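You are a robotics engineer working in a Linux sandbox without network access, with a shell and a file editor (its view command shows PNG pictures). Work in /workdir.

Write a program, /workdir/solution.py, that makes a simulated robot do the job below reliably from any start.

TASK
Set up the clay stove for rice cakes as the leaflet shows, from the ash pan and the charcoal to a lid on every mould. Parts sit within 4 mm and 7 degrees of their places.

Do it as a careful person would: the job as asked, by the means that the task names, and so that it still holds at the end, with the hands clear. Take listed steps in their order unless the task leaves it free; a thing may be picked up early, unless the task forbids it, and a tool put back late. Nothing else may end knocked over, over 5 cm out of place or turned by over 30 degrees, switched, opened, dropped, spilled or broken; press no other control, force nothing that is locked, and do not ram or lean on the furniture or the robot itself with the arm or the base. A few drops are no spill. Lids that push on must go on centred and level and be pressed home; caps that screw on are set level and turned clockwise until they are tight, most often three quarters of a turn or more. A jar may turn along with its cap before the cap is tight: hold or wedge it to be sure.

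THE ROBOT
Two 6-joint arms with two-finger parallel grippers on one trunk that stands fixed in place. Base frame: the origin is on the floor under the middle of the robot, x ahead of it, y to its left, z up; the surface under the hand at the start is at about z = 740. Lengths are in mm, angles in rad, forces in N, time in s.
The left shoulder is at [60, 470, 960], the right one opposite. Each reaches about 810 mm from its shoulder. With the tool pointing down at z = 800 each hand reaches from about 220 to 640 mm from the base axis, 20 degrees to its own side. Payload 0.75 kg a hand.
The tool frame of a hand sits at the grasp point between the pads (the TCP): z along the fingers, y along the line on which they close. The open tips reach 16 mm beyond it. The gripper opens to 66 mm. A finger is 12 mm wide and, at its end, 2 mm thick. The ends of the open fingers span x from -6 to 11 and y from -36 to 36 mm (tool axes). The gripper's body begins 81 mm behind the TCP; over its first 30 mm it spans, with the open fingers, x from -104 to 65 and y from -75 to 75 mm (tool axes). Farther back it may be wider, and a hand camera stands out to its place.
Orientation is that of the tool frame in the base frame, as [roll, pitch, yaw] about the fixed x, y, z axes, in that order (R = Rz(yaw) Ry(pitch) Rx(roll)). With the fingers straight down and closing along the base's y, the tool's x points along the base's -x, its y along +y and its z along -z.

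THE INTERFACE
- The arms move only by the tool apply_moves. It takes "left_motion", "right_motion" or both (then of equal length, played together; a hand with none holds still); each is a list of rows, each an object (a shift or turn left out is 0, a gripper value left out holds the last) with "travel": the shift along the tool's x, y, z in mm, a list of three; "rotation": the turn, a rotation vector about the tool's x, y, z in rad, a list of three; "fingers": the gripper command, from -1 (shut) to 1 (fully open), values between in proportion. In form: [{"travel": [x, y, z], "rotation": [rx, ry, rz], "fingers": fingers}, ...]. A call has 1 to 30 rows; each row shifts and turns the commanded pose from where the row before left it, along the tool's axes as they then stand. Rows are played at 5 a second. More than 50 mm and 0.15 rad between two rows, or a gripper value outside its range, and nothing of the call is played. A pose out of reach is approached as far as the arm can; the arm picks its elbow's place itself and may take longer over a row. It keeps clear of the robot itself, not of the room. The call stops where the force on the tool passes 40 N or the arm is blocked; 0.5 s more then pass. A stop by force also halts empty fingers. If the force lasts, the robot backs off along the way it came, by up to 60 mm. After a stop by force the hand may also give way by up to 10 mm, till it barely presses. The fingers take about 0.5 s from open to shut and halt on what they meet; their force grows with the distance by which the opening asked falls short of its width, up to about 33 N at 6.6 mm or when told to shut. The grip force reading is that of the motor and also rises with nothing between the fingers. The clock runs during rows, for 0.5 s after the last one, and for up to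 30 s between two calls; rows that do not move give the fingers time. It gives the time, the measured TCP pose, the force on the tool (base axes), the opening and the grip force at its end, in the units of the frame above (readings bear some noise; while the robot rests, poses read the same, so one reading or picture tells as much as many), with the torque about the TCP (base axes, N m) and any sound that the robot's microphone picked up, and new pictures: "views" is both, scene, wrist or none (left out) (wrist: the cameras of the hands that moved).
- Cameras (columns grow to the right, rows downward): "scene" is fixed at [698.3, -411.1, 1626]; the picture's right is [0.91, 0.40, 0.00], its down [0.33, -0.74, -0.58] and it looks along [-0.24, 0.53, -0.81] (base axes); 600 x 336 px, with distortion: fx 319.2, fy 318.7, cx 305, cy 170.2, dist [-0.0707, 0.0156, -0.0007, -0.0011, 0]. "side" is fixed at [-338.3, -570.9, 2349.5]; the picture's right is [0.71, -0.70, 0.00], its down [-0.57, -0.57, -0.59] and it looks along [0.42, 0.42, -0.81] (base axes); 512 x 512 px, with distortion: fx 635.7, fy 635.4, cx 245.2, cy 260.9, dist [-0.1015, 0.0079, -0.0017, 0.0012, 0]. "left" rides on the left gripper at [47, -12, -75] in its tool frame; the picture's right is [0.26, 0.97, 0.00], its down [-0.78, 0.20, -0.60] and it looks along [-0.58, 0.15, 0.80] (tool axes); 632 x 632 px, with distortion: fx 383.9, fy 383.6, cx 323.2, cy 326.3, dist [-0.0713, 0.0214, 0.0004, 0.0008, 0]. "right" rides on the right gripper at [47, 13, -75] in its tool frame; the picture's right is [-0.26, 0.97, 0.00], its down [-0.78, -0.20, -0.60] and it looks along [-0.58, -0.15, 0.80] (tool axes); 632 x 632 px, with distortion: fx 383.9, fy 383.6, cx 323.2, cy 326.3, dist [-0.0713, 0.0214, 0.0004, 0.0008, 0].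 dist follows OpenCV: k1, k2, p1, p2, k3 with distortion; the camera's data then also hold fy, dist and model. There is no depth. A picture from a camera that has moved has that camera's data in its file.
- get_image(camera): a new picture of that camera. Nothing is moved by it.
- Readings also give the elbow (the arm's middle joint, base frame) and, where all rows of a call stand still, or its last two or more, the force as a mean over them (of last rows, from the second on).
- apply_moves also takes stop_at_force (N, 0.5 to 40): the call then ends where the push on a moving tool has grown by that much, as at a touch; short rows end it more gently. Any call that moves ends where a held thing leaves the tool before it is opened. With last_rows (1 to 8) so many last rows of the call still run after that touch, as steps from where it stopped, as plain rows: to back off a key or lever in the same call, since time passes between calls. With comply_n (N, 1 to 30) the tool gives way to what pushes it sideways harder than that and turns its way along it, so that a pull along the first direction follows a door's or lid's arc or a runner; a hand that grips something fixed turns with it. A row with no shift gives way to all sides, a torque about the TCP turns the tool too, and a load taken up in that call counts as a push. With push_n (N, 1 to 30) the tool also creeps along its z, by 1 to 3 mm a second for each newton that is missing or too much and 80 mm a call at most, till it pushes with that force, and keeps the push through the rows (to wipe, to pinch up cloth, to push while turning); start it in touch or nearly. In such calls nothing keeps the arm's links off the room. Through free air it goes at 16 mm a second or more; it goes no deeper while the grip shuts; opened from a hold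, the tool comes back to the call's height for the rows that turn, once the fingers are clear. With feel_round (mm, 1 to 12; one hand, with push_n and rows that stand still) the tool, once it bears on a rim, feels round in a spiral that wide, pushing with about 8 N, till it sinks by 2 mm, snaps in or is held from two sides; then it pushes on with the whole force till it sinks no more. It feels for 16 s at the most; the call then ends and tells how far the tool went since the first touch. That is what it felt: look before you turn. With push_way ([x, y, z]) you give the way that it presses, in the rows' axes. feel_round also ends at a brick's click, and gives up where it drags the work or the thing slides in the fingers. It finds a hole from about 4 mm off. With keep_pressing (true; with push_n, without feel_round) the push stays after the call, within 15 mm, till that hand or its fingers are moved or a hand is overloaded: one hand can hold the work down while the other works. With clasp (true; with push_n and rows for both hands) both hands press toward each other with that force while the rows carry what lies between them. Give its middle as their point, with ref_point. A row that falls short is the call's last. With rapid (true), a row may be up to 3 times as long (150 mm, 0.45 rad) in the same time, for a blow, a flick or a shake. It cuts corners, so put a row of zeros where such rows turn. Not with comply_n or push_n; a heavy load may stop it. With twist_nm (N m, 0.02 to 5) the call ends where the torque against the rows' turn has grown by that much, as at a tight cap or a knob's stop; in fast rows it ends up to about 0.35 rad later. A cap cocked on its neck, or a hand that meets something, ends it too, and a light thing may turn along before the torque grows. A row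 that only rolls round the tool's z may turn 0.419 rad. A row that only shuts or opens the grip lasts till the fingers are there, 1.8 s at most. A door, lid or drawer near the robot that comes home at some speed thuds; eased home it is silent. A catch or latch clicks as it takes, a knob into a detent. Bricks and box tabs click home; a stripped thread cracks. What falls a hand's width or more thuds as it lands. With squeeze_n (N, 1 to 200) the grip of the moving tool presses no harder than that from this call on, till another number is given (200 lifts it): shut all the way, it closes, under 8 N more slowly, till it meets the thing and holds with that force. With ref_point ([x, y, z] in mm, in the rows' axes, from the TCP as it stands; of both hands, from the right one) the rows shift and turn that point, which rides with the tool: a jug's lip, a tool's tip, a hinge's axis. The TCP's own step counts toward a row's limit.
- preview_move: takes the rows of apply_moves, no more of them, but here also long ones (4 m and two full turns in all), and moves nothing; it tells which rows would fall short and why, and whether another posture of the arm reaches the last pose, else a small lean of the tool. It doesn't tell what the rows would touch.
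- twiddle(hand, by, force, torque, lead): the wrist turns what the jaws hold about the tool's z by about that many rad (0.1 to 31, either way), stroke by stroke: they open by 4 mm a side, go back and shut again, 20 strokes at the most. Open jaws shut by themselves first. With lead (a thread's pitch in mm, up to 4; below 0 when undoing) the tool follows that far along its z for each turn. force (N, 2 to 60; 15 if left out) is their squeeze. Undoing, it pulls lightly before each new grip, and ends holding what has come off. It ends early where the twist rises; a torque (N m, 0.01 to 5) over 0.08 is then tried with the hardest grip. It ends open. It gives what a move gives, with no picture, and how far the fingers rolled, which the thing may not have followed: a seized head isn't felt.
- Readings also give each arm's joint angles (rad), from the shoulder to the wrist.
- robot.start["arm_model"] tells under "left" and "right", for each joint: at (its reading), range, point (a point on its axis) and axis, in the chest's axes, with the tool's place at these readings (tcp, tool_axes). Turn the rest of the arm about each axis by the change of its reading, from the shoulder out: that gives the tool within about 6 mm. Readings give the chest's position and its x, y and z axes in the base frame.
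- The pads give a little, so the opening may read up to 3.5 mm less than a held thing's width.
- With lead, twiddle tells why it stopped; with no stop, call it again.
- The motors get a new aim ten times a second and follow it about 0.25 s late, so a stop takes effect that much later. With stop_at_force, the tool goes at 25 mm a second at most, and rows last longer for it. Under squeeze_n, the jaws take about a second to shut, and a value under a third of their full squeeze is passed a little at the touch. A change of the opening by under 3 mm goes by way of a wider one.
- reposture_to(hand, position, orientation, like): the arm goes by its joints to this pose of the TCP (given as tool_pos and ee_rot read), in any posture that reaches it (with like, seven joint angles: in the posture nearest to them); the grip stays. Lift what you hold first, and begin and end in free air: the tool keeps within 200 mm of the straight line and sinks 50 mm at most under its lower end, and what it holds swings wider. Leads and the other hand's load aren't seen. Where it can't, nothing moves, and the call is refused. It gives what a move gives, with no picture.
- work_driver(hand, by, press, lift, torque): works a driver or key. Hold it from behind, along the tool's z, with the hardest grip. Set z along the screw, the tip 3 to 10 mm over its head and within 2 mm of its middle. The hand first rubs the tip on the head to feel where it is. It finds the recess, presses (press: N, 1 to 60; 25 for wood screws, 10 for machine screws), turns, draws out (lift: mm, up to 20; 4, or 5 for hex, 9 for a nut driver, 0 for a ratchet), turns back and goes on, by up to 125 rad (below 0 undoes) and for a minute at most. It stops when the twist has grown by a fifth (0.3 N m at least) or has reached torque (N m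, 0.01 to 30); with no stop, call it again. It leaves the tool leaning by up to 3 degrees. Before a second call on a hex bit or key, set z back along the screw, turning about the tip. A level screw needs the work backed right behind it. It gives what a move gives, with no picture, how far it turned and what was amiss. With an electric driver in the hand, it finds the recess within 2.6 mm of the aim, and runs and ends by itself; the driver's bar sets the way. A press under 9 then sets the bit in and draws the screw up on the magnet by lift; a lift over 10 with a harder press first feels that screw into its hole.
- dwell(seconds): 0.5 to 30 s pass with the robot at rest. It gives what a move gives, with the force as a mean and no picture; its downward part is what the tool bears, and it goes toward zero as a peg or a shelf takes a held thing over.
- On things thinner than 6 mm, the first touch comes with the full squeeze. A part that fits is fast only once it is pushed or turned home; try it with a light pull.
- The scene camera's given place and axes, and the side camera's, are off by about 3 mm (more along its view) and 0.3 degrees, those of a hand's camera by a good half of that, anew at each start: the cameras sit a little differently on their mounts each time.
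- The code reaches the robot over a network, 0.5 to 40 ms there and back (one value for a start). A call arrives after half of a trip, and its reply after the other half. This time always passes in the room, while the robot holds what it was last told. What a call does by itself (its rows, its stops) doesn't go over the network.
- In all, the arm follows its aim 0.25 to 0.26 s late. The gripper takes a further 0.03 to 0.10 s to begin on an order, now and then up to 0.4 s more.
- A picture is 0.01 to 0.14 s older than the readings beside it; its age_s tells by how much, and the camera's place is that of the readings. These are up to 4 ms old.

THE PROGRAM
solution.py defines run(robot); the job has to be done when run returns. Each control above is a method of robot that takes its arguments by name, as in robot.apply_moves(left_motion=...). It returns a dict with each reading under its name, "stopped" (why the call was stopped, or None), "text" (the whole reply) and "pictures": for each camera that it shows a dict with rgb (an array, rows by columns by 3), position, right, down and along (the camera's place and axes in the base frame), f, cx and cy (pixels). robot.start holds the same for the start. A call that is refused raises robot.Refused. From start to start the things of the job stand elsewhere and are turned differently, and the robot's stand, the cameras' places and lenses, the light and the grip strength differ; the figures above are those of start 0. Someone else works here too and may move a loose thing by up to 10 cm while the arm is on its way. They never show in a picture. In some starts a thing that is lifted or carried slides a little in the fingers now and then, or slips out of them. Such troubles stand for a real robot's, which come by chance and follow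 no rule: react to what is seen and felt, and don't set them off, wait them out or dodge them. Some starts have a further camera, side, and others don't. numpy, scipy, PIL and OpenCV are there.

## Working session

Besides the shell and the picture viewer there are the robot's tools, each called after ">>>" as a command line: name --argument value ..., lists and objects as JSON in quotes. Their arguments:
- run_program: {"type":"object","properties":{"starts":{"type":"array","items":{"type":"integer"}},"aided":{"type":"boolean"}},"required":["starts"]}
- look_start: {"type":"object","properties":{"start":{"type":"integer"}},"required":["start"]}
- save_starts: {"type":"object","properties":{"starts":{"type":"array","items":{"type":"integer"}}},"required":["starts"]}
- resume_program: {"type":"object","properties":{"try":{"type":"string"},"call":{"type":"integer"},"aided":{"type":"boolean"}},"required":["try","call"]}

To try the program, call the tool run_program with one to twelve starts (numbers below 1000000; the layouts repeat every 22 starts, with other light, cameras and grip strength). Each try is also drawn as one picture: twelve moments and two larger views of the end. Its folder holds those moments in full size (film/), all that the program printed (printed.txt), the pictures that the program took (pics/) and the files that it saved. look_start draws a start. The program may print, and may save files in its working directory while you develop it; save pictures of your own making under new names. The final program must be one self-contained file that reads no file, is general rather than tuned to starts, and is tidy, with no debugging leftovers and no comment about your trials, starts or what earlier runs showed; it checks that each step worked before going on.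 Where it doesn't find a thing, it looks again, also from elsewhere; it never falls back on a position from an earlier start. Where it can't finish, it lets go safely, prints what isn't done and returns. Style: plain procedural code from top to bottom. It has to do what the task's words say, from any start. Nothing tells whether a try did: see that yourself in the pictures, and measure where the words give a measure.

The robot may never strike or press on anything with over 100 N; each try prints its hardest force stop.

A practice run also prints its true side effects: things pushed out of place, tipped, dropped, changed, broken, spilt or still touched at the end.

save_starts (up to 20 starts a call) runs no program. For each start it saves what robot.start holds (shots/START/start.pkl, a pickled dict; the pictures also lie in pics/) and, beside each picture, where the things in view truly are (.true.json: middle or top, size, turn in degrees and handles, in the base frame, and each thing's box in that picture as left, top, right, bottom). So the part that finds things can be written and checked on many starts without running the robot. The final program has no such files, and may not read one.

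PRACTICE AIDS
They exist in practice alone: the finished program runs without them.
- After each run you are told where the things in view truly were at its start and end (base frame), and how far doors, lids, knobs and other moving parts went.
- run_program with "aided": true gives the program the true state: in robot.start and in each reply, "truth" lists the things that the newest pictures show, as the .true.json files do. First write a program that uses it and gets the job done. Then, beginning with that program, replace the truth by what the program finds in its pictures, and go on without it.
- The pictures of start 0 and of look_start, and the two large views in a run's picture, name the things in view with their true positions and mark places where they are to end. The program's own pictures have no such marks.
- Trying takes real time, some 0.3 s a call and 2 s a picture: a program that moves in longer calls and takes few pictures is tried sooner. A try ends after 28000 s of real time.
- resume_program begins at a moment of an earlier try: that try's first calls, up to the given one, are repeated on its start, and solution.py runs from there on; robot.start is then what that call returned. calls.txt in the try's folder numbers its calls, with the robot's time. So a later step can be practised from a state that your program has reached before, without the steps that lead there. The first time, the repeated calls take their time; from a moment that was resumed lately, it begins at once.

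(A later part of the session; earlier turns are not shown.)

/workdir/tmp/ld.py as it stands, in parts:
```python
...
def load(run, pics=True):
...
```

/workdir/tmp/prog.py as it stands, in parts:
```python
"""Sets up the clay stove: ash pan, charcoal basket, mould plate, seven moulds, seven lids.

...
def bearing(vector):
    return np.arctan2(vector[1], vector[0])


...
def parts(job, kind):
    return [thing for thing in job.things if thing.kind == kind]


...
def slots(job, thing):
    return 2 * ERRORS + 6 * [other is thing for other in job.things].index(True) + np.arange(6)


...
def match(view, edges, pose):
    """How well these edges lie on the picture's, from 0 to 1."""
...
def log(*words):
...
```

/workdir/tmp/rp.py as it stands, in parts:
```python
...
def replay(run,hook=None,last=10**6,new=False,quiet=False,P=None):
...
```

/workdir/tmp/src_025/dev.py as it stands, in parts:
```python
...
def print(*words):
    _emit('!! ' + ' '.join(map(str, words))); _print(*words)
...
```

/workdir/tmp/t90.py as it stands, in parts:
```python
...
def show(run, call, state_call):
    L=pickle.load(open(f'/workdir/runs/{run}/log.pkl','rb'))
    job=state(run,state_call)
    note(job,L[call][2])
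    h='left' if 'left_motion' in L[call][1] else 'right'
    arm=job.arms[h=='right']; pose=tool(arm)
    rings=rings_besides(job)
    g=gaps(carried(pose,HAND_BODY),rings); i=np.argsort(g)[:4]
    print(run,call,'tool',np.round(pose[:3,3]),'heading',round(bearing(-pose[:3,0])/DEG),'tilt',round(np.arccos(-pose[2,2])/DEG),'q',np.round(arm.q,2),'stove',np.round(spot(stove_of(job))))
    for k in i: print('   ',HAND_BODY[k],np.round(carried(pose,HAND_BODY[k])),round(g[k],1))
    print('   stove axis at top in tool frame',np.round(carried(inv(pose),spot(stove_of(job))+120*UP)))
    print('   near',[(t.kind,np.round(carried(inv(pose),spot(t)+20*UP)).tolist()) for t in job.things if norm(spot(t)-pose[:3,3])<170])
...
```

```bash
cd /workdir; python tmp/chk.py 029; grep -n "" runs/029_start120/dev.txt | sed -n '/take.*plate/,$p' | cut -d: -f2- | cut -c1-190 | head -60
```

```text
029_start120 L10 515 s pan 1.4/0 basket 2.0/0 plate 20.1/0 mould 409.7/0 lid 489.0/0 dyaw 0 | in 7 | takes 28 | ['401 !! the left arm was stopped: stopped in row 5 (left hand): the hel', '407 !! Not done: 1 plate, 7 mould, 7 lid'] 2
029_start121 L11 798 s pan 0.3/0 basket 1.0/0 plate 1.0/0 mould 1.7/0 lid 1.5/0 dyaw 1 | in 3 | takes 29 | ['190 !! the right arm was stopped: stopped in row 26 (right hand): the ', '338 !! the lid slipped out of the fingers'] 2
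029_start122 L12 731 s pan 0.4/0 basket 0.0/0 plate 0.0/0 mould 1.2/0 lid 2.6/0 dyaw 0 | in 2 | takes 26 | [] 0
029_start123 L13 674 s pan 0.4/0 basket 2.2/0 plate 1.0/0 mould 1.9/0 lid 2.6/0 dyaw 1 | in 2 | takes 26 | ['268 !! the fingers missed the lid', '272 !! the lid is not where it was seen'] 2
029_start124 L14 629 s pan 1.0/0 basket 1.4/0 plate 0.0/0 mould 1.8/0 lid 2.2/0 dyaw 0 | in 2 | takes 23 | [] 0
029_start125 L15 702 s pan 1.8/0 basket 1.0/0 plate 1.0/0 mould 1.9/0 lid 2.2/0 dyaw 0 | in 2 | takes 25 | [] 0
029_start126 L16 806 s pan 1.6/0 basket 1.0/0 plate 0.0/0 mould 1.8/0 lid 1.5/0 dyaw 0 | in 2 | takes 31 | [] 0
029_start127 L17 638 s pan 0.7/0 basket 0.0/0 plate 1.0/0 mould 2.0/0 lid 3.3/0 dyaw 1 | in 2 | takes 28 | ['64 !! the basket is not where it was seen', '68 !! the basket is not where it was seen'] 2
029_start128 L18 826 s pan 1.2/0 basket 1.0/0 plate 0.0/0 mould 1.7/0 lid 3.1/0 dyaw 0 | in 2 | takes 32 | ['86 !! the fingers missed the mould', '90 !! the mould is not where it was seen'] 2
029_start129 L19 757 s pan 0.6/0 basket 1.0/0 plate 2.0/0 mould 2.1/0 lid 2.4/0 dyaw 0 | in 2 | takes 29 | ['159 !! the mould has moved', '163 !! the mould has moved', '373 !! the left arm was stopped: stopped in row 2 (left hand): the hel'] 3
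32 take L t0 [] plate [501 605 740] S0.94 clock 78
33 take L t0 [] plate [501 605 740] S0.90 clock 80
35   sink 0.4
38   hold L t3 [-0.7  1.5 -1.2  0.5 -0.4 -1.7] S0.96 op 19.4 []
39   hold L t2 [-0.7  1.6 -1.2  0.6 -0.5 -1.8] S0.94 op 19.4 []
45 take L t0 [st100] pan [290 550 740] S0.98 clock 101
46 take L t0 [] pan [290 551 740] S0.86 clock 103
48   sink -0.5
50   hold L t1 [ 0.1  0.3  0.7  1.  -0.  -0.1] S0.94 op 2.0 []
52   hold L t1 [ -0.9  -1.4   4.3 -14.7   0.2  -2.4] S0.74 op 2.0 []
56 turn wanted [32.  0.] now 47.0 door 119
57 rehearse L t26 [st74]
58 take L t28 [st90] pan [418 522 740] S0.95 clock 133
59 take L t28 [st97] pan [418 522 740] S0.80 clock 135
61   sink -0.3
63   hold L t28 [ 1.1 -2.4  1.1 -0.5 -0.1 -0.8] S0.88 op 13.3 [st100]
64   hold L t27 [ 0.6 -2.6  1.4 -0.4  0.1 -0.4] S1.00 op 13.3 [st71]
66   hold L t26 [ 0.9 -2.6  1.3 -0.5  0.1 -0.7] S0.83 op 13.3 [st80]
67   nose [126.1   2.8  -2.4]
68   hold L t26 [ 3.1 -2.5  1.3 -0.4 -0.4 -2.4] S0.88 op 13.3 [st87]
68   nose [120.6   2.8   4.3]
69   hold L t26 [ 3.  -2.5  1.3 -0.4 -0.5 -2.3] S0.76 op 13.3 [st90]
69   nose [118.2   2.1  -2.4]
70   in [0 0 0 0] [104.8  -0.2   3.8] [5.5, 4.2, -5.1]
71   in [0 0 0 0] [98.3 -2.  -5.8] [-16.6, 6.5, 3.5]
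73   hold L t26 [ 5.  -2.   3.3  1.7 -1.  -3.6] S0.72 op 13.3 [st88]
74   nose [126.1   1.4  -2.2]
75   hold L t24 [ 4.5 -1.9  3.3  1.7 -1.2 -3.2] S0.63 op 13.3 [st85]
75   nose [123.8   2.   -3.8]
76   hold L t24 [ 3.8 -2.   3.3  1.6 -0.7 -2.6] S0.67 op 13.3 [st88]
76   nose [120.4   3.5  -6. ]
77   nose [126.9   4.   -5.7]
78   hold L t25 [ 2.2 -2.   3.3  1.6 -0.3 -1.4] S0.76 op 13.3 [st87]
78   nose [121.3   4.3  -2.9]
79   hold L t24 [ 1.6 -2.   3.2  1.6 -0.1 -1. ] S0.79 op 13.3 [st82]
79   nose [121.3   2.   -6.3]
80   nose [124.9   2.4  -2.6]
81   hold L t24 [ 1.6 -2.1  3.2  1.5  0.  -1. ] S0.77 op 13.4 [st82]
81   nose [122.9   1.3  -2.1]
82   hold L t24 [ 1.7 -2.1  3.2  1.5  0.  -1.1] S0.77 op 13.4 [st90]
82   nose [119.1   2.7  -2.1]
83   in [0 0 0 0] [117.   -4.1  -4. ] [-2.7, 18.2, -5.5]
85   hold L t25 [ 0.9 -6.1  3.4 -0.4  0.2 -0.4] S0.73 op 13.2 [st78]
86   nose [124.9   1.8  -5.6]
87   hold L t26 [ 0.9 -6.1  3.5 -0.4  0.2 -0.4] S0.72 op 13.2 []
87   nose [122.8   0.5  -3.2]
88   hold L t26 [ 1.  -6.2  3.4 -0.4  0.1 -0.5] S0.72 op 13.2 []
88   nose [120.4   0.1  -3.4]
89   in [ 0.  -1.5  0.   0. ] [117.1  -6.6  -1.5] [-2.6, 17.1, -8.5]
91   hold L t26 [ 0.1 -1.6  8.7  7.1  0.  -0.2] S0.79 op 13.1 [st100]
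92   nose [126.5   1.   -2.3]
93   hold L t19 [ 2.  -1.5  8.7  7.1 -0.3 -1.6] S0.79 op 13.1 [st84]
93   nose [125.7   2.    3.3]
94   hold L t19 [  4.4  -7.1  -7.7 -15.5  -1.5  -3. ] S0.90 op 13.1 []
94   nose [132.  -41.1   8.2]
95   nose [123.9   2.2   0.3]
96   hold L t42 [ 2.1 -0.5 10.9  9.4 -3.8 -1.2] S0.85 op 13.1 []
96   nose [126.2  54.1  -2.9]
97   hold L t17 [-0.9 -1.5  8.7  7.1  0.3  0.6] S0.68 op 13.1 [st78]
97   nose [125.2  -3.3  -6. ]
```

```bash
cd /workdir; cat runs/029_start*/dev.txt | grep "sink" | awk '{ if ($3=="again") a[n++]=$4; else b[m++]=$3 } END {print m, n; for(i=0;i<n;i++) printf "%s ", a[i]; print ""; for(i=0;i<m;i++) h[int(b[i]+100)-100]++; for (k=-8;k<12;k++) printf "%d:%d ", k, h[k]}'; echo; cat tmp/calls.py; cat tmp/rp.py | head -40
```

```text
222 3
-3.1 -3.7 -5.1 
-8:1 -7:0 -6:1 -5:2 -4:2 -3:6 -2:29 -1:71 0:73 1:26 2:1 3:1 4:3 5:0 6:0 7:0 8:0 9:0 10:0 11:0 
import sys,pickle,numpy as np
np.set_printoptions(precision=1,suppress=True,linewidth=200)
L=pickle.load(open(f'/workdir/runs/{sys.argv[1]}/log.pkl','rb')); lo,hi=int(sys.argv[2]),int(sys.argv[3]); names=sys.argv[4:]
for i in range(lo,min(hi+1,len(L))):
    n,kw,r=L[i]; h='left' if 'left_motion' in kw or kw.get('hand')=='left' else 'right'
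    rows=kw.get(h+'_motion',[]); tr=np.sum([x.get('travel',[0,0,0]) for x in rows],0) if rows else ''
    s=f"{i} {n[:5]} {h[0]} n{len(rows)} tr{tr} pos{np.array(r[h+'_tool_pos'])} F{np.array(r[h+'_force'])} op{r[h+'_opening']} t{r['clock']:.0f} {r['stopped'] or ''}"
    for t in r.get('truth') or []:
        if any(k in t['name'] for k in names): s+=f" | {t['name'][:8]} {t.get('centre')} y{t.get('yaw')} t{t.get('tilt')}"
    print(s)
# replays a run's log through its own solution.py (or the current sources with -n), drawing overlays for the given calls
import sys; sys.path.insert(0,'/workdir/tmp')
from ld import *
import traceback, types
np.set_printoptions(precision=2,suppress=True,linewidth=190)
class Done(BaseException): pass
def program(run=None):
    src=open(f'/workdir/runs/{run}/solution.py').read().split('# ---- development only')[0] if run else ''.join(open(f).read() for f in sorted(glob.glob('/workdir/src/p[0-9]*.py'))+['/workdir/src/devlog.py'])
    path='/workdir/tmp/prog_r.py'; open(path,'w').write(src); P=types.ModuleType('P'); exec(compile(src,path,'exec'),P.__dict__); return P
def draw(P,job,view,zoom=2,gamma=.7):
    im=np.clip(view.rgb,0,255); im=(255*(im/255)**gamma); im[view.free==0]=im[view.free==0]*.85+[0,0,25]; im=cv2.resize(im.astype(np.uint8),None,fx=zoom,fy=zoom,interpolation=cv2.INTER_CUBIC)
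    def pts(px,cols):
        for p,c in zip(np.clip(px,-1000,2000),cols): cv2.circle(im,(int((p[0]*zoom+(zoom-1)/2)*16),int((p[1]*zoom+(zoom-1)/2)*16)),26,c,-1,cv2.LINE_AA,4)
    a=view.arm
    for t in job.things+([a.held] if a.held else []):
        if (t.seen is view or t.seen==getattr(view,"time",-1)): pts(P.project(view,P.carried(t.found.pose,t.found.edges[:,:3])),[(0,255,0) if o else (255,0,255) for o in t.found.on_edge])
        elif t is a.held: e=P.EDGES[t.kind]; pts(P.project(view,P.carried(P.inv(a.mount)@a.grasp,e[:,:3])),[(255,255,0)]*len(e))
        else:
            e,_=P.visible_edges(job,view,t,P.place(t))
            if len(e): pts(P.project(view,P.carried(P.inv(P.camera(a))@P.place(t),e[:,:3])),[(0,200,255)]*len(e))
    return im[::-1,::-1].copy()
class Replay:
    class Refused(Exception): pass
    def __init__(s,log,last): s.log=log; s.start=log[0][2]; s.i=0; s.last=last
    def __getattr__(s,name):
        def call(**kw):
            s.i+=1
            if s.i>=len(s.log) or s.i>s.last: raise Done()
            if s.log[s.i][0]!=name: print('call',s.i,'differs',name,s.log[s.i][0]); raise Done()
            return s.log[s.i][2]
        return call
def unpickle(b):
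    import io
    class U(pickle.Unpickler):
        def persistent_load(s,p): return None
    return U(io.BytesIO(b)).load()
def replay(run,hook=None,last=10**6,new=False,quiet=False,P=None):
    P=P or program(None if new else run); R=Replay(load(run),10**6); R.pic=0; look=P.look
    def hooked(job,arm,*a,**k):
        v=look(job,arm,*a,**k); R.job=job
```

```bash
cd /workdir; awk '$1>=97' runs/029_start120/dev.txt | cut -c1-150 | grep -v "nose" | awk '$1<175 || /sits|take|!!|down/' | head -90; python tmp/calls.py 029_start120 66 72 stove pan | cut -c1-260
```

```text
97   hold L t17 [-0.9 -1.5  8.7  7.1  0.3  0.6] S0.68 op 13.1 [st78]
99   hold L t19 [ 2.  -1.4  8.7  7.1 -0.5 -1.6] S0.79 op 13.1 [st81]
100   hold L t19 [ 2.  -1.4  8.7  7.1 -0.5 -1.7] S0.70 op 13.1 [st88]
101   in [0.  0.  2.5 0. ] [115.6  -2.1  -0.4] [-2.5, 18.3, -3.5]
103   hold L t19 [ 1.9 -5.   7.9  4.6 -0.8 -1.3] S0.74 op 13.1 []
105   hold L t22 [ 0.  -1.7 11.   9.3 -0.1 -0.1] S0.94 op 13.1 [st100]
106   hold L t17 [ 1.7 -1.5 11.   9.5 -0.5 -1.4] S0.75 op 13.1 [st84]
108   hold L t17 [ 1.7 -1.5 11.1  9.5 -0.6 -1.5] S0.73 op 13.1 [st85]
109   hold L t16 [ 1.1 -1.6 10.9  9.3 -0.4 -1. ] S0.83 op 13.1 [st85]
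111   hold L t17 [ 2.  -1.5 11.1  9.5 -0.6 -1.3] S0.76 op 13.1 [st92]
112   hold L t16 [ 1.9 -1.5 11.1  9.5 -0.6 -1.6] S0.73 op 13.1 [st85]
113   in [ 0.   0.  -2.5  0. ] [105.6   0.1  -6. ] [9.1, 5.9, -6.4]
114   in [ 0.   0.  -2.5  0. ] [87.5  0.2 -4.4] [-6.6, -0.3, 3.9]
115   home [ 0.5  0.1 -5.2] [-10.6, 7.8, 4.4]
118   sits pan [-6.  -2.1  0.9] astray 11.5 lean 0.5 turn -2.2 L t18 [st78 pa68] S0.69
118   sits pan [-6.  -2.1  0.9] astray 11.5 lean 0.5 turn -2.2 L t18 [st78 pa68] S0.69
119 take L t0 [] basket [302 727 740] S0.73 clock 209
120 take L t0 [] basket [302 727 740] S0.85 clock 211
122   sink 0.5
124   hold L t0 [ 1.6  0.2  0.4  0.3 -1.7 -0.4] S0.93 op 17.1 []
125   hold L t2 [ 1.1  0.2 -0.4  0.2 -0.5 -0.4] S0.97 op 17.1 [st100]
126   hold L t1 [ 1.   0.2 -0.5  0.2 -0.3 -0.4] S1.00 op 17.1 [st100]
133   down [ 1.7 -0.1  1.8] tips 159.3
136   down [ 1.1 -0.3  0.8] tips 159.3
140   down [1.8 0.  0.8] tips 159.3
143   sits basket [-1.2  0.7  0.2] astray 1.4 lean 0.2 turn 0.0 L t1 [st93 ba98] S0.98
144 take L t1 [st78 pa97 ba56] plate [506 661 740] S0.92 clock 241
145 take L t0 [pa93] plate [506 661 740] S0.83 clock 243
148   sink 1.3
151   hold L t1 [-0.6  1.   1.  -0.2  0.1 -0.4] S0.94 op 19.5 [pa92]
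152   hold L t0 [-0.7  1.   0.9 -0.  -0.2 -0.6] S0.93 op 19.3 [st94 ba97]
153   hold L t0 [-0.7  1.   0.9 -0.  -0.2 -0.6] S0.91 op 19.3 [ba90]
159   down [ 1.7 -0.7  6.2] tips 500.0
163   down [ 1.8 -1.5  5.9] tips 500.0
166   down [ 0.8 -0.9  4.9] tips 500.0
169   sits plate [0.5 1.8 4.5] astray 1.9 lean 2.3 turn -2.0 L t2 [st91 pl97] S0.97
169   sits plate [0.5 1.8 4.5] astray 1.9 lean 2.3 turn -2.0 L t2 [st91 pl97] S0.97
170 take L t0 [st89 pl98] plate [532 327 856] S0.98 clock 272
171 take L t1 [st100 pl98] plate [532 327 856] S0.99 clock 274
186   down [ 0.7 -1.2  7.3] tips 500.0
190   down [ 0.1 -2.   6.7] tips 500.0
194   down [ 0.9 -1.5  6.7] tips 500.0
197   sits plate [0.1 1.7 8.4] astray 1.7 lean 1.8 turn -0.2 L t3 [st95 pl96] S0.97
197   sits plate [0.1 1.7 8.4] astray 1.7 lean 1.8 turn -0.2 L t3 [st95 pl96] S0.97
198 take L t0 [st95 pl95] plate [532 328 861] S0.95 clock 301
199 take L t2 [pl97] plate [532 328 861] S0.98 clock 302
215   down [ 1.1 -1.4  6.9] tips 500.0
219   down [ 2.2 -1.3  4.1] tips 500.0
223   down [ 1.2 -1.   3.5] tips 500.0
226   sits plate [-0.3 -1.  -0. ] astray 1.1 lean 0.1 turn -3.3 L t2 [st93 pl97] S0.98
226   sits plate [-0.3 -1.  -0. ] astray 1.1 lean 0.1 turn -3.3 L t2 [st93 pl97] S0.98
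227 take L t0 [st86 pl96] plate [531 330 852] S0.97 clock 329
228 take L t2 [st84 pl97] plate [531 330 852] S0.98 clock 331
243   down [ 1.1 -1.5  7.1] tips 500.0
247   down [ 1.9 -1.5  6.8] tips 500.0
251   down [ 1.9 -1.   6.9] tips 500.0
254   sits plate [-0.7  0.2  8.6] astray 0.7 lean 0.4 turn -0.5 L t6 [st97 pl97] S0.97
254   sits plate [-0.7  0.2  8.6] astray 0.7 lean 0.4 turn -0.5 L t6 [st97 pl97] S0.97
255 take L t0 [st93 pl97] plate [532 329 861] S0.98 clock 357
256 take L t1 [st96 pl97] plate [532 329 861] S0.98 clock 359
273   down [ 2.3 -0.7  8.5] tips 500.0
277   down [ 2.3 -0.3  7.2] tips 500.0
281   down [ 2.3 -0.3  7.2] tips 500.0
284   sits plate [-1.1  1.1  8.6] astray 1.5 lean 3.9 turn -0.2 L t3 [st100 pl95] S0.95
284   sits plate [-1.1  1.1  8.6] astray 1.5 lean 3.9 turn -0.2 L t3 [st100 pl95] S0.95
285 take L t6 [st100 pl98] plate [533 329 861] S0.98 clock 387
286 take L t5 [pl96] plate [533 329 861] S0.96 clock 388
302   down [ 2.9 -0.1  7.1] tips 500.0
306   down [ 2.9 -0.2  7.4] tips 500.0
310   down [2.2 0.5 7.1] tips 500.0
313   sits plate [-1.4 -0.4  8.5] astray 1.5 lean 4.4 turn -0.5 L t3 [st90 pl98] S0.98
313   sits plate [-1.4 -0.4  8.5] astray 1.5 lean 4.4 turn -0.5 L t3 [st90 pl98] S0.98
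314 take L t5 [st94 pl97] plate [532 330 861] S0.98 clock 416
315 take L t3 [pl97] plate [532 330 861] S0.98 clock 418
329   down [ 2.  -0.3  7.6] tips 500.0
333   down [1.2 0.2 7.3] tips 500.0
337   down [ 1.4 -0.2  3.9] tips 500.0
340   sits plate [-0.6  1.9  4.1] astray 2.0 lean 2.3 turn -1.7 L t3 [st88 pl97] S0.98
340   sits plate [-0.6  1.9  4.1] astray 2.0 lean 2.3 turn -1.7 L t3 [st88 pl97] S0.98
341 take L t0 [st88 pl97] plate [533 328 856] S0.97 clock 443
342 take L t2 [st100 pl98] plate [533 328 856] S0.99 clock 445
357   down [ 2.  -0.7  6.3] tips 500.0
361   down [-1.6 -0.3  2.8] tips 500.0
365   down [-1.4  0.2  2.8] tips 500.0
368   sits plate [-1.1 -0.4 -0.1] astray 1.2 lean 0.1 turn -2.6 L t2 [st88 pl97] S0.98
368   sits plate [-1.1 -0.4 -0.1] astray 1.2 lean 0.1 turn -2.6 L t2 [st88 pl97] S0.98
369 take L t0 [st82 pl97] plate [532 330 852] S0.97 clock 472
370 take L t1 [st94 pl97] plate [532 330 852] S0.98 clock 474
385   down [ 1.9 -1.2  7.3] tips 500.0
389   down [ 0.6 -0.7  7.3] tips 500.0
66 apply l n4 tr[ 9.1  0.4 16.4] pos[363.3 560.1 775.4] F[-0.2  1.6  3.5] op13.3 t147  | clay sto [508.0, 345.0, 800.0] y-151.0 t0 | ash pan [399.0, 513.0, 764.0] y-138.0 t2
67 apply l n1 tr[ -7.9   2.2 -10.8] pos[362.5 559.1 780.1] F[ 5.2  3.4 -8.2] op13.3 t147  | clay sto [508.0, 345.0, 800.0] y-151.0 t0 | ash pan [399.0, 512.0, 769.0] y-137.0 t2
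68 apply l n2 tr[-3.6 -1.2  2.4] pos[363.5 555.2 781. ] F[ 2.9  2.3 -7.3] op13.3 t148  | clay sto [508.0, 345.0, 800.0] y-151.0 t0 | ash pan [399.0, 507.0, 769.0] y-138.0 t2
69 apply l n2 tr[-2.3  0.5  0.8] pos[366.6 553.2 780.9] F[ 4.4  4.6 -7.6] op13.3 t149  | clay sto [508.0, 345.0, 800.0] y-151.0 t0 | ash pan [404.0, 507.0, 769.0] y-136.0 t2
70 apply l n5 tr[ -8.8 -11.6   7.8] pos[367.8 538.5 778. ] F[ 5.5  4.2 -5.1] op13.3 t151  | clay sto [508.0, 345.0, 800.0] y-151.0 t0 | ash pan [405.0, 492.0, 767.0] y-136.0 t2
71 apply l n5 tr[-19.6  28.8  14.2] pos[401.6 552.5 777.8] F[-16.6   6.5   3.5] op13.3 t152  | clay sto [513.0, 342.0, 800.0] y-154.0 t0 | ash pan [430.0, 500.0, 767.0] y-147.0 t1
72 apply l n4 tr[ 37.4  11.2 -19.8] pos[387.7 578.5 778. ] F[-4.6 -3.8  0.6] op13.3 t154  | clay sto [513.0, 342.0, 800.0] y-154.0 t0 | ash pan [415.0, 526.0, 768.0] y-147.0 t2
```

```bash
cd /workdir/tmp; sed -n 40,80p rp.py; cat > yaw.py <<'EOF'
# the stove's estimated turn against the truth, through a run
import sys; from rp import *
run=sys.argv[1]; last=int(sys.argv[2]); new='-n' in sys.argv
L=pickle.load(open(f'/workdir/runs/{run}/log.pkl','rb'))
def hook(P,job,v,i):
    for s in P.parts(job,'stove'):
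        if s.seen!=v.time: continue
        t=[t for t in L[i][2].get('truth') or [] if t['name']=='clay stove']
        e=s.found.edges; on=s.found.on_edge; g=e[:,10]
        sd=np.sqrt(job.doubt.diagonal()[P.slots(job,s)[5]])/P.DEG
        print(i,v.arm.name[0],'est %.1f'%(P.bearing(s.pose[:3,0])/P.DEG),'sd %.2f'%sd,'true',t and t[0]['yaw'],'pos',np.round(s.pose[:2,3]-t[0]['centre'][:2]) if t else '',' '.join('%s %d/%d'%(n,on[g==k].sum(),(g==k).sum()) for n,k in (('notch',6),('jamb',7),('lintel',8))))
replay(run,hook,last,new,quiet=True)
EOF
```

```text
        v=look(job,arm,*a,**k); R.job=job
        R.pic=R.i
        if hook: hook(P,R.pic,job,v)
        if R.pic>=last: raise Done()
        return v
    P.look=hooked
    P._emit=(lambda *w:None) if quiet else (lambda *w:print(R.i,*w))
    try:
        if R.start['clock']>1:
            job=unpickle(pickle.load(open(f'/workdir/runs/{run}/states.pkl','rb'))[0]); job.robot=R; P.note(job,R.start); P.set_up(job)
        else: P.run(R)
    except Done: pass
    except Exception: print(''.join(traceback.format_exc().splitlines(True)[-4:]))
    return P,R
if __name__=='__main__':
    want=[int(a) for a in sys.argv[2:] if a.isdigit()]; ims=[]; crop=[a for a in sys.argv if a.startswith('crop=')]
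    def hook(P,i,job,v):
        if i in want:
            im=draw(P,job,v)
            if crop: x,y,z=[2*int(a) for a in crop[0][5:].split(',')]; im=cv2.resize(im[y:y+z,x:x+z],(1264,1264),interpolation=cv2.INTER_CUBIC)
            cv2.putText(im,str(i),(20,60),0,2,(255,255,0),4); ims.append(im)
            print(i,'tilt',round(np.arccos(-P.tool(v.arm)[2,2])/P.DEG,1),np.round(P.tool(v.arm)[:3,3]),[(t.kind,round(float(t.found.support),2)) for t in job.things+([v.arm.held] if v.arm.held else []) if t.seen is v or t.seen==getattr(v,"time",-1)])
    replay(sys.argv[1],hook,max(want,default=10**6),'-n' in sys.argv,'-v' not in sys.argv)
    if ims: montage(ims,cols=1 if len(ims)==1 else 2 if len(ims)<=4 else 3,size=1100 if len(ims)==1 else 750 if len(ims)<=4 else 520)
```

```bash
cd /workdir/tmp; sed -i 's/def hook(P,job,v,i)/def hook(P,i,job,v)/' yaw.py; python yaw.py 029_start120 230; grep -n "drag\|door\|turn wanted" ../runs/029_start120/dev.txt | cut -c1-170
```

```text
5 l est -89.8 sd 1.19 true -91.0 pos [5. 5.] notch 18/20 jamb 0/0 lintel 0/0
6 l est -89.6 sd 0.88 true -91.0 pos [12.  4.] notch 10/10 jamb 7/13 lintel 0/0
8 r est -90.6 sd 0.68 true -91.0 pos [16. -6.] notch 17/20 jamb 3/14 lintel 0/3
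10 l est -90.6 sd 0.66 true -91.0 pos [18. -4.] notch 6/10 jamb 28/28 lintel 14/14
11 l est -90.6 sd 0.65 true -91.0 pos [17. -3.] notch 10/10 jamb 0/0 lintel 0/0
20 l est -117.5 sd 0.66 true -118.0 pos [14. -6.] notch 14/15 jamb 0/0 lintel 0/0
21 l est -117.4 sd 0.64 true -118.0 pos [14. -6.] notch 9/10 jamb 0/0 lintel 0/0
31 l est -150.6 sd 0.64 true -151.0 pos [14. -4.] notch 15/15 jamb 0/0 lintel 0/0
45 l est -150.6 sd 0.49 true -151.0 pos [13. -4.] notch 0/0 jamb 2/2 lintel 9/9
57 l est -150.6 sd 0.47 true -151.0 pos [13. -4.] notch 5/10 jamb 26/26 lintel 14/14
58 l est -150.7 sd 0.46 true -151.0 pos [13. -4.] notch 7/17 jamb 28/28 lintel 14/14
59 l est -150.6 sd 0.46 true -151.0 pos [13. -4.] notch 0/0 jamb 25/25 lintel 14/14
63 l est -150.6 sd 0.46 true -151.0 pos [13. -4.] notch 0/0 jamb 0/0 lintel 0/0
64 l est -150.7 sd 0.46 true -151.0 pos [13. -4.] notch 5/10 jamb 0/0 lintel 0/0
66 l est -150.7 sd 0.46 true -151.0 pos [13. -4.] notch 0/0 jamb 6/6 lintel 7/7
68 l est -150.7 sd 0.46 true -151.0 pos [13. -4.] notch 0/0 jamb 2/2 lintel 7/7
69 l est -150.7 sd 0.46 true -151.0 pos [13. -4.] notch 0/0 jamb 2/2 lintel 6/6
73 l est -149.1 sd 1.09 true -154.0 pos [ 7. -5.] notch 0/0 jamb 4/5 lintel 5/6
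75 l est -148.5 sd 0.98 true -154.0 pos [ 8. -5.] notch 0/0 jamb 0/3 lintel 5/5
76 l est -148.2 sd 0.93 true -154.0 pos [ 9. -5.] notch 0/0 jamb 0/2 lintel 5/5
78 l est -147.9 sd 0.90 true -154.0 pos [10. -5.] notch 0/0 jamb 0/2 lintel 6/6
79 l est -147.7 sd 0.88 true -154.0 pos [10. -5.] notch 0/0 jamb 0/3 lintel 6/6
81 l est -147.5 sd 0.86 true -154.0 pos [11. -5.] notch 0/0 jamb 0/4 lintel 7/7
82 l est -147.3 sd 0.84 true -154.0 pos [11. -5.] notch 0/0 jamb 0/2 lintel 7/7
85 l est -147.1 sd 1.32 true -153.0 pos [10. -5.] notch 0/0 jamb 0/8 lintel 6/6
91 l est -147.3 sd 1.98 true -153.0 pos [ 8. -2.] notch 0/0 jamb 0/0 lintel 0/0
93 l est -146.7 sd 1.37 true -153.0 pos [10. -5.] notch 0/0 jamb 0/4 lintel 8/8
97 l est -146.3 sd 1.23 true -153.0 pos [11. -6.] notch 0/0 jamb 0/6 lintel 8/8
99 l est -146.2 sd 1.13 true -153.0 pos [12. -6.] notch 0/0 jamb 0/5 lintel 9/9
100 l est -146.2 sd 1.08 true -153.0 pos [12. -6.] notch 0/0 jamb 0/3 lintel 7/7
105 l est -146.1 sd 1.84 true -152.0 pos [11. -5.] notch 0/0 jamb 0/0 lintel 0/0
106 l est -146.4 sd 1.37 true -152.0 pos [14. -6.] notch 0/0 jamb 0/4 lintel 8/8
108 l est -146.1 sd 1.24 true -152.0 pos [14. -6.] notch 0/0 jamb 0/3 lintel 6/6
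109 l est -146.0 sd 1.21 true -152.0 pos [15. -5.] notch 0/0 jamb 0/3 lintel 6/6
111 l est -145.9 sd 1.18 true -152.0 pos [15. -6.] notch 0/0 jamb 0/2 lintel 7/7
112 l est -145.9 sd 1.16 true -152.0 pos [15. -5.] notch 0/0 jamb 0/3 lintel 7/7
118 l est -146.9 sd 0.53 true -151.0 pos [13. -5.] notch 1/10 jamb 5/8 lintel 0/0
125 l est -146.9 sd 0.52 true -151.0 pos [13. -5.] notch 0/0 jamb 0/0 lintel 0/0
126 l est -146.9 sd 0.52 true -151.0 pos [13. -5.] notch 0/0 jamb 0/0 lintel 0/0
143 l est -146.9 sd 0.52 true -151.0 pos [13. -5.] notch 0/5 jamb 0/0 lintel 0/0
144 l est -146.7 sd 0.50 true -151.0 pos [14. -5.] notch 2/10 jamb 0/0 lintel 0/0
152 l est -146.7 sd 0.50 true -151.0 pos [14. -5.] notch 0/0 jamb 0/0 lintel 0/0
169 l est -146.8 sd 0.49 true -151.0 pos [14. -5.] notch 0/5 jamb 0/0 lintel 0/0
170 l est -146.8 sd 0.48 true -151.0 pos [13. -5.] notch 1/9 jamb 0/0 lintel 0/0
171 l est -146.8 sd 0.48 true -151.0 pos [14. -5.] notch 0/0 jamb 0/0 lintel 0/0
197 l est -146.8 sd 0.47 true -151.0 pos [14. -5.] notch 0/3 jamb 0/0 lintel 0/0
198 l est -146.8 sd 0.47 true -151.0 pos [14. -5.] notch 0/3 jamb 0/0 lintel 0/0
205 l est -146.8 sd 0.47 true -151.0 pos [14. -5.] notch 0/0 jamb 0/0 lintel 0/0
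226 l est -146.9 sd 0.47 true -151.0 pos [14. -5.] notch 0/5 jamb 0/0 lintel 0/0
227 l est -146.9 sd 0.47 true -151.0 pos [13. -5.] notch 0/10 jamb 0/0 lintel 0/0
228 l est -146.9 sd 0.47 true -151.0 pos [13. -5.] notch 0/5 jamb 0/0 lintel 0/0
1:10 door 0 0.72
2:10 turn wanted [ 79. -60.] now inf door 179
3:20 drag -33.0 turned -26.9 shift [-38.  34.] planned [-29.  31.] from home [-37.  36.] goal [ 1. 22.]
4:20 turn wanted [ 77. -35.] now inf door 153
5:31 drag -38.0 turned -33.1 shift [51. -8.] planned [ 47. -14.] from home [14. 28.] goal [ 1. 22.]
6:31 turn wanted [55.  0.] now 70.0 door 119
17:56 turn wanted [32.  0.] now 47.0 door 119
```

```bash
cd /workdir/tmp; for r in 121 122 123 124 125 126 127 128 129; do echo $r; done | OMP_NUM_THREADS=1 xargs -P 2 -I{} sh -c 'python yaw.py 029_start{} 200 > yaw_{}.txt 2>&1'; python - <<'EOF'
import glob,re
for f in sorted(glob.glob('/workdir/tmp/yaw_1*.txt')):
    out=[]
    for l in open(f):
        m=re.match(r'(\d+) . est (\S+) sd (\S+) true (\S+) .*notch (\d+)/(\d+) jamb (\d+)/(\d+)',l)
        if not m or m[4]=='[]': continue
        d=(float(m[2])-float(m[4])+90)%180-90
        if int(m[6])>=5 or int(m[8])>=8: out.append('%s:%+.1f%s%s'%(m[1],d,' n%s/%s'%(m[5],m[6]) if int(m[6])>=5 else '',' j%s/%s'%(m[7],m[8]) if int(m[8])>=8 else ''))
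    print(f[-7:-4],' | '.join(out[:26]))
EOF
```

```text
121 5:-0.6 n20/20 | 6:+0.0 n9/10 | 8:+0.6 n17/20 j4/13 | 11:+0.6 n9/10 j12/14 | 13:+0.5 n9/10 j27/28 | 14:+0.6 n9/10 | 22:+0.8 n13/15 | 23:+0.8 n5/5 | 31:+0.8 n14/15 | 32:+0.8 n9/9 | 40:+0.4 n15/15 | 41:+0.4 n4/5 | 52:+0.0 n15/16 | 53:-0.1 j14/14 | 64:+0.0 n5/10 j28/28 | 72:+0.0 n5/10 | 79:+0.0 j5/9 | 92:+1.3 n3/7 | 123:+0.8 n14/14 | 158:+0.8 n10/10 | 166:+0.8 n5/7 | 170:+0.8 n6/7 | 177:+0.7 n7/8 | 178:+0.7 n9/10 | 183:+0.7 n9/10 | 196:+0.5 n19/20
122 5:+2.3 n20/20 | 6:+1.3 n10/10 j4/9 | 8:+0.9 n20/20 j2/14 | 11:+0.9 n6/10 j24/28 | 12:+0.8 n4/5 | 20:+0.7 n14/15 | 31:+0.4 n14/16 | 32:+0.4 n5/6 | 42:+1.0 n15/16 | 54:+1.0 n5/10 j28/28 | 55:+0.9 n7/10 j14/14 | 61:+0.9 n5/10 | 72:+1.6 n5/10 | 109:+1.1 n7/7 | 133:+1.3 n8/8 | 147:+1.3 n9/9 | 155:+1.2 n6/7 | 156:+1.2 n5/6 | 166:+1.1 n7/7 | 172:+1.2 n8/9 | 186:+1.2 n10/10
123 5:+3.0 n20/20 | 6:+1.7 n10/10 | 8:+2.4 n18/20 j2/14 | 10:+2.6 n7/10 j27/28 | 11:+2.7 n8/10 | 19:+2.6 n14/15 | 28:+3.3 n12/15 | 29:+3.2 n6/7 | 40:+3.2 n9/12 | 41:+3.3 n5/10 j28/28 | 50:+3.3 n5/10 | 52:+3.3 j9/9 | 67:+3.9 n6/10 | 111:+3.3 n7/7 | 139:+3.4 n8/8 | 148:+3.4 n9/9 | 154:+3.4 n6/7 | 155:+3.4 n5/6 | 164:+3.3 n7/8 | 172:+3.3 n8/8 | 173:+3.3 n2/7 | 185:+3.3 n9/10
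124 5:+3.2 n16/20 | 6:+1.8 n10/10 | 8:+1.1 n20/20 j14/14 | 10:+1.2 n7/10 j26/28 | 11:+1.3 n8/10 | 19:+1.9 n14/15 | 28:+1.4 n10/13 | 39:+1.9 n13/13 | 40:+2.0 n5/10 j28/28 | 48:+2.0 n5/10 | 50:+2.0 j9/9 | 62:+2.4 n2/7 | 99:+2.0 n8/8 | 121:+2.2 n5/5 | 122:+2.2 n9/9 | 132:+2.2 n9/9 | 138:+2.1 n8/8 | 139:+2.1 n7/7 | 148:+2.1 n8/9 | 154:+2.1 n9/10 | 155:+2.1 n7/8 | 161:+2.1 n16/16 | 192:+2.2 n5/5
125 5:+0.1 n20/20 | 6:+0.4 n10/10 | 8:+1.0 n19/20 | 11:+1.0 n7/10 | 12:+1.0 n7/10 | 21:+0.5 n17/20 | 22:+0.5 n4/5 | 30:+0.4 n12/15 | 31:+0.4 n5/10 j28/28 | 32:+0.3 n5/10 j26/28 | 33:+0.2 n5/10 j14/14 | 38:+0.2 n5/10 | 40:+0.2 j11/12 | 49:+0.5 n6/9 | 95:+0.3 n10/10 | 115:+0.3 n4/5 | 116:+0.3 n9/10 | 129:+0.4 n10/10 | 140:+0.3 n9/10 | 141:+0.3 n9/10 | 149:+0.3 n10/10 | 155:+0.3 n6/10 | 156:+0.3 n4/5 | 162:+0.2 n8/10 | 189:+0.3 n5/5 | 198:+0.4 n5/5
126 5:-1.3 n15/15 | 6:-0.8 n10/10 | 8:-0.6 n18/20 | 11:-0.3 n10/10 | 14:-0.3 n5/5 | 17:-0.4 n10/10 | 18:-0.4 n7/10 j26/28 | 19:-0.4 n10/10 | 27:+0.0 n14/15 | 28:+0.0 n5/5 | 37:-0.2 n14/15 | 38:-0.2 n5/5 | 49:+0.2 n15/15 | 50:+0.1 n10/10 | 59:-0.6 n14/15 | 71:-0.6 n6/10 j14/14 | 72:-0.6 j14/14 | 83:-0.6 n5/10 j27/27 | 84:-0.6 n9/19 j28/28 | 85:-0.5 j27/27 | 90:-0.5 n5/10 | 101:-0.2 n5/10 | 116:-0.1 n5/5 | 134:-0.4 n10/10 | 135:-0.5 n10/10 | 158:-0.5 n8/8
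127 5:-0.2 n19/20 | 6:+0.1 n10/10 | 8:+0.1 n10/20 j3/14 | 10:+0.0 n6/10 j28/28 | 11:+0.0 n8/10 | 19:-0.4 n14/15 | 20:-0.4 n5/5 | 28:+0.6 n16/19 | 40:+0.6 n5/10 j28/28 | 48:+0.5 n5/10 | 62:+0.9 n3/8 | 88:+0.9 n4/5 | 102:+0.7 n7/7 | 114:+0.7 n5/5 | 121:+0.6 n8/9 | 126:+0.6 n10/10 | 134:+0.5 n6/7 | 135:+0.5 n5/6 | 147:+0.5 n8/8 | 153:+0.5 n7/8 | 154:+0.5 n2/5 | 159:+0.5 n10/10 | 171:+0.5 n7/7 | 193:+0.4 n5/5 | 201:+0.4 n9/9
128 5:+1.3 n15/20 j11/28 | 6:+1.5 n7/10 j12/20 | 8:+0.3 n5/10 j3/14 | 11:-0.1 n2/10 j27/28 | 12:-0.1 j14/14 | 17:-0.1 j28/28 | 21:-0.2 j28/28 | 22:-0.2 n5/10 j28/28 | 29:-0.1 n5/10 | 40:+0.0 n1/10 | 47:-0.1 n5/5 | 65:+0.1 n6/6 | 79:+0.1 n10/10 | 90:+0.1 n8/10 | 115:+0.1 n6/6 | 138:+0.0 n10/10 | 139:+0.0 n9/10 | 148:+0.1 n9/10 | 170:+0.1 n5/5 | 191:+0.1 n5/5
129 5:-0.1 n20/20 | 6:+0.3 n14/17 | 8:+0.9 n18/20 | 11:+0.9 n10/10 | 13:+1.0 n7/10 | 14:+0.9 n9/10 | 24:+0.3 n14/15 | 25:+0.4 n9/10 | 37:+0.7 n10/13 | 49:+0.7 n5/10 j28/28 | 57:+0.7 n5/10 | 59:+0.7 j8/8 | 71:+1.1 n7/10 | 97:+0.9 n4/5 | 107:+0.8 n10/10 | 113:+0.8 n4/5 | 114:+0.8 n4/5 | 121:+0.8 n5/5 | 127:+0.8 n5/5 | 128:+0.8 n9/9 | 139:+0.8 n10/10 | 148:+0.7 n6/7 | 149:+0.7 n8/10 | 158:+0.7 n9/10 | 173:+0.9 n9/10 | 174:+0.9 n0/5
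```

```bash
cd /workdir; for d in runs/01[5-9]_* runs/02[0-9]_*; do [ -f $d/dev.txt ] || continue; n=$(grep -c "  in \[" $d/dev.txt); echo -n "$n "; done | tr ' ' '\n' | sort -n | uniq -c | tr '\n' ';'; echo; for d in runs/01[5-9]_* runs/02[0-9]_*; do [ -f $d/dev.txt ] || continue; n=$(grep -c "  in \[" $d/dev.txt); if [ $n -gt 2 ]; then echo -n "$(basename $d): "; grep "  in \[" $d/dev.txt | sed 's/  */ /g' | cut -d']' -f1,2 | sed 's/ in / /' | tr '\n' ';' | cut -c1-330; echo; fi; done
```

```text
     24 0;     59 2;      6 3;      1 4;      1 7;
016_start24: 70 [0 0 0 0] [113.7 -5.8 -0. ;76 [0 0 0 0] [103.9 0.1 2.9;77 [0 0 0 0] [89.7 -0.7 2.4;

017_start33: 48 [0 0 0 0] [106.4 -1.6 2.4;49 [0 0 0 0] [97.1 -8.3 0.2;119 [0 0 0 0] [105.6 -0. 1.3;120 [0 0 0 0] [87.9 -2.2 3.8;

017_start42: 419 [0 0 0 0] [111. 6.9 11.8;428 [0 0 0 0] [108.2 1.4 2.5;429 [0 0 0 0] [87.8 -2.7 -1.1;

022_start83: 65 [0 0 0 0] [113.4 -2.2 -2.7;77 [0 0 0 0] [103. -0.9 4. ;78 [0 0 0 0] [85.3 0.3 6. ;

023_start95: 64 [0 0 0 0] [113.7 -5.7 -1. ;70 [0 0 0 0] [105.8 -0.3 1.3;71 [0 0 0 0] [89. -1. 2.8;

026_start114: 77 [0 0 0 0] [110.8 -3.6 2. ;83 [0 0 0 0] [105. -0.5 4.3;84 [0 0 0 0] [87.3 0.5 2.1;

029_start120: 70 [0 0 0 0] [104.8 -0.2 3.8;71 [0 0 0 0] [98.3 -2. -5.8;83 [0 0 0 0] [117. -4.1 -4. ;89 [ 0. -1.5 0. 0. ] [117.1 -6.6 -1.5;101 [0. 0. 2.5 0. ] [115.6 -2.1 -0.4;113 [ 0. 0. -2.5 0. ] [105.6 0.1 -6. ;114 [ 0. 0. -2.5 0. ] [87.5 0.2 -4.4;

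029_start121: 81 [0 0 0 0] [115.9 -5.7 -1.5;87 [0 0 0 0] [104.7 -0.8 1.7;88 [0 0 0 0] [87.4 -0.6 3.3;
```

```bash
cd /workdir/tmp; python rp.py 029_start120 93 94 96 97; python calls.py 029_start120 92 98 pan | cut -c1-220
```

```text
93 tilt 18.6 [364. 530. 777.] [('stove', 0.85), ('pan', 0.79)]
94 tilt 19.0 [365. 521. 778.] [('pan', 0.9)]
96 tilt 41.7 [363. 527. 770.] [('pan', 0.85)]
97 tilt 17.0 [365. 524. 777.] [('stove', 0.79), ('plate', 0.94), ('pan', 0.68)]
92 apply l n1 tr[-10.   -0.2 -12.9] pos[352.  542.  778.3] F[-0.9  0.3 -6.5] op13.1 t175  | ash pan [390.0, 500.0, 768.0] y-134.0 t2
93 apply l n2 tr[-3.6 -2.3  0.3] pos[353.2 539.  780.6] F[-0.3  1.2 -7.6] op13.1 t176  | ash pan [391.0, 496.0, 770.0] y-135.0 t2
94 apply l n2 tr[-2.7 -9.1  3.7] pos[354.  530.1 780.3] F[ 5.1  3.  -6.5] op13.1 t177  | ash pan [394.0, 489.0, 770.0] y-132.0 t2
95 apply l n3 tr[16.5  6.1  4.5] pos[353.1 544.3 775.1] F[2.4 0.8 1.8] op13.1 t178  | ash pan [390.0, 500.0, 787.0] y-131.0 t21
96 apply l n2 tr[-0.6 -2.4  2.9] pos[353.9 541.6 774. ] F[0.6 2.5 2.5] op13.1 t179  | ash pan [392.0, 497.0, 785.0] y-131.0 t21
97 apply l n5 tr[-16.5   2.   -6.7] pos[352.8 533.5 779.2] F[-1.5  1.  -6.9] op13.1 t180  | ash pan [393.0, 492.0, 767.0] y-133.0 t6
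98 apply l n1 tr[ 9.3 -3.9  4.8] pos[351.  535.9 781.5] F[-5.1 -3.   2. ] op13.1 t181  | ash pan [389.0, 494.0, 770.0] y-134.0 t2
```

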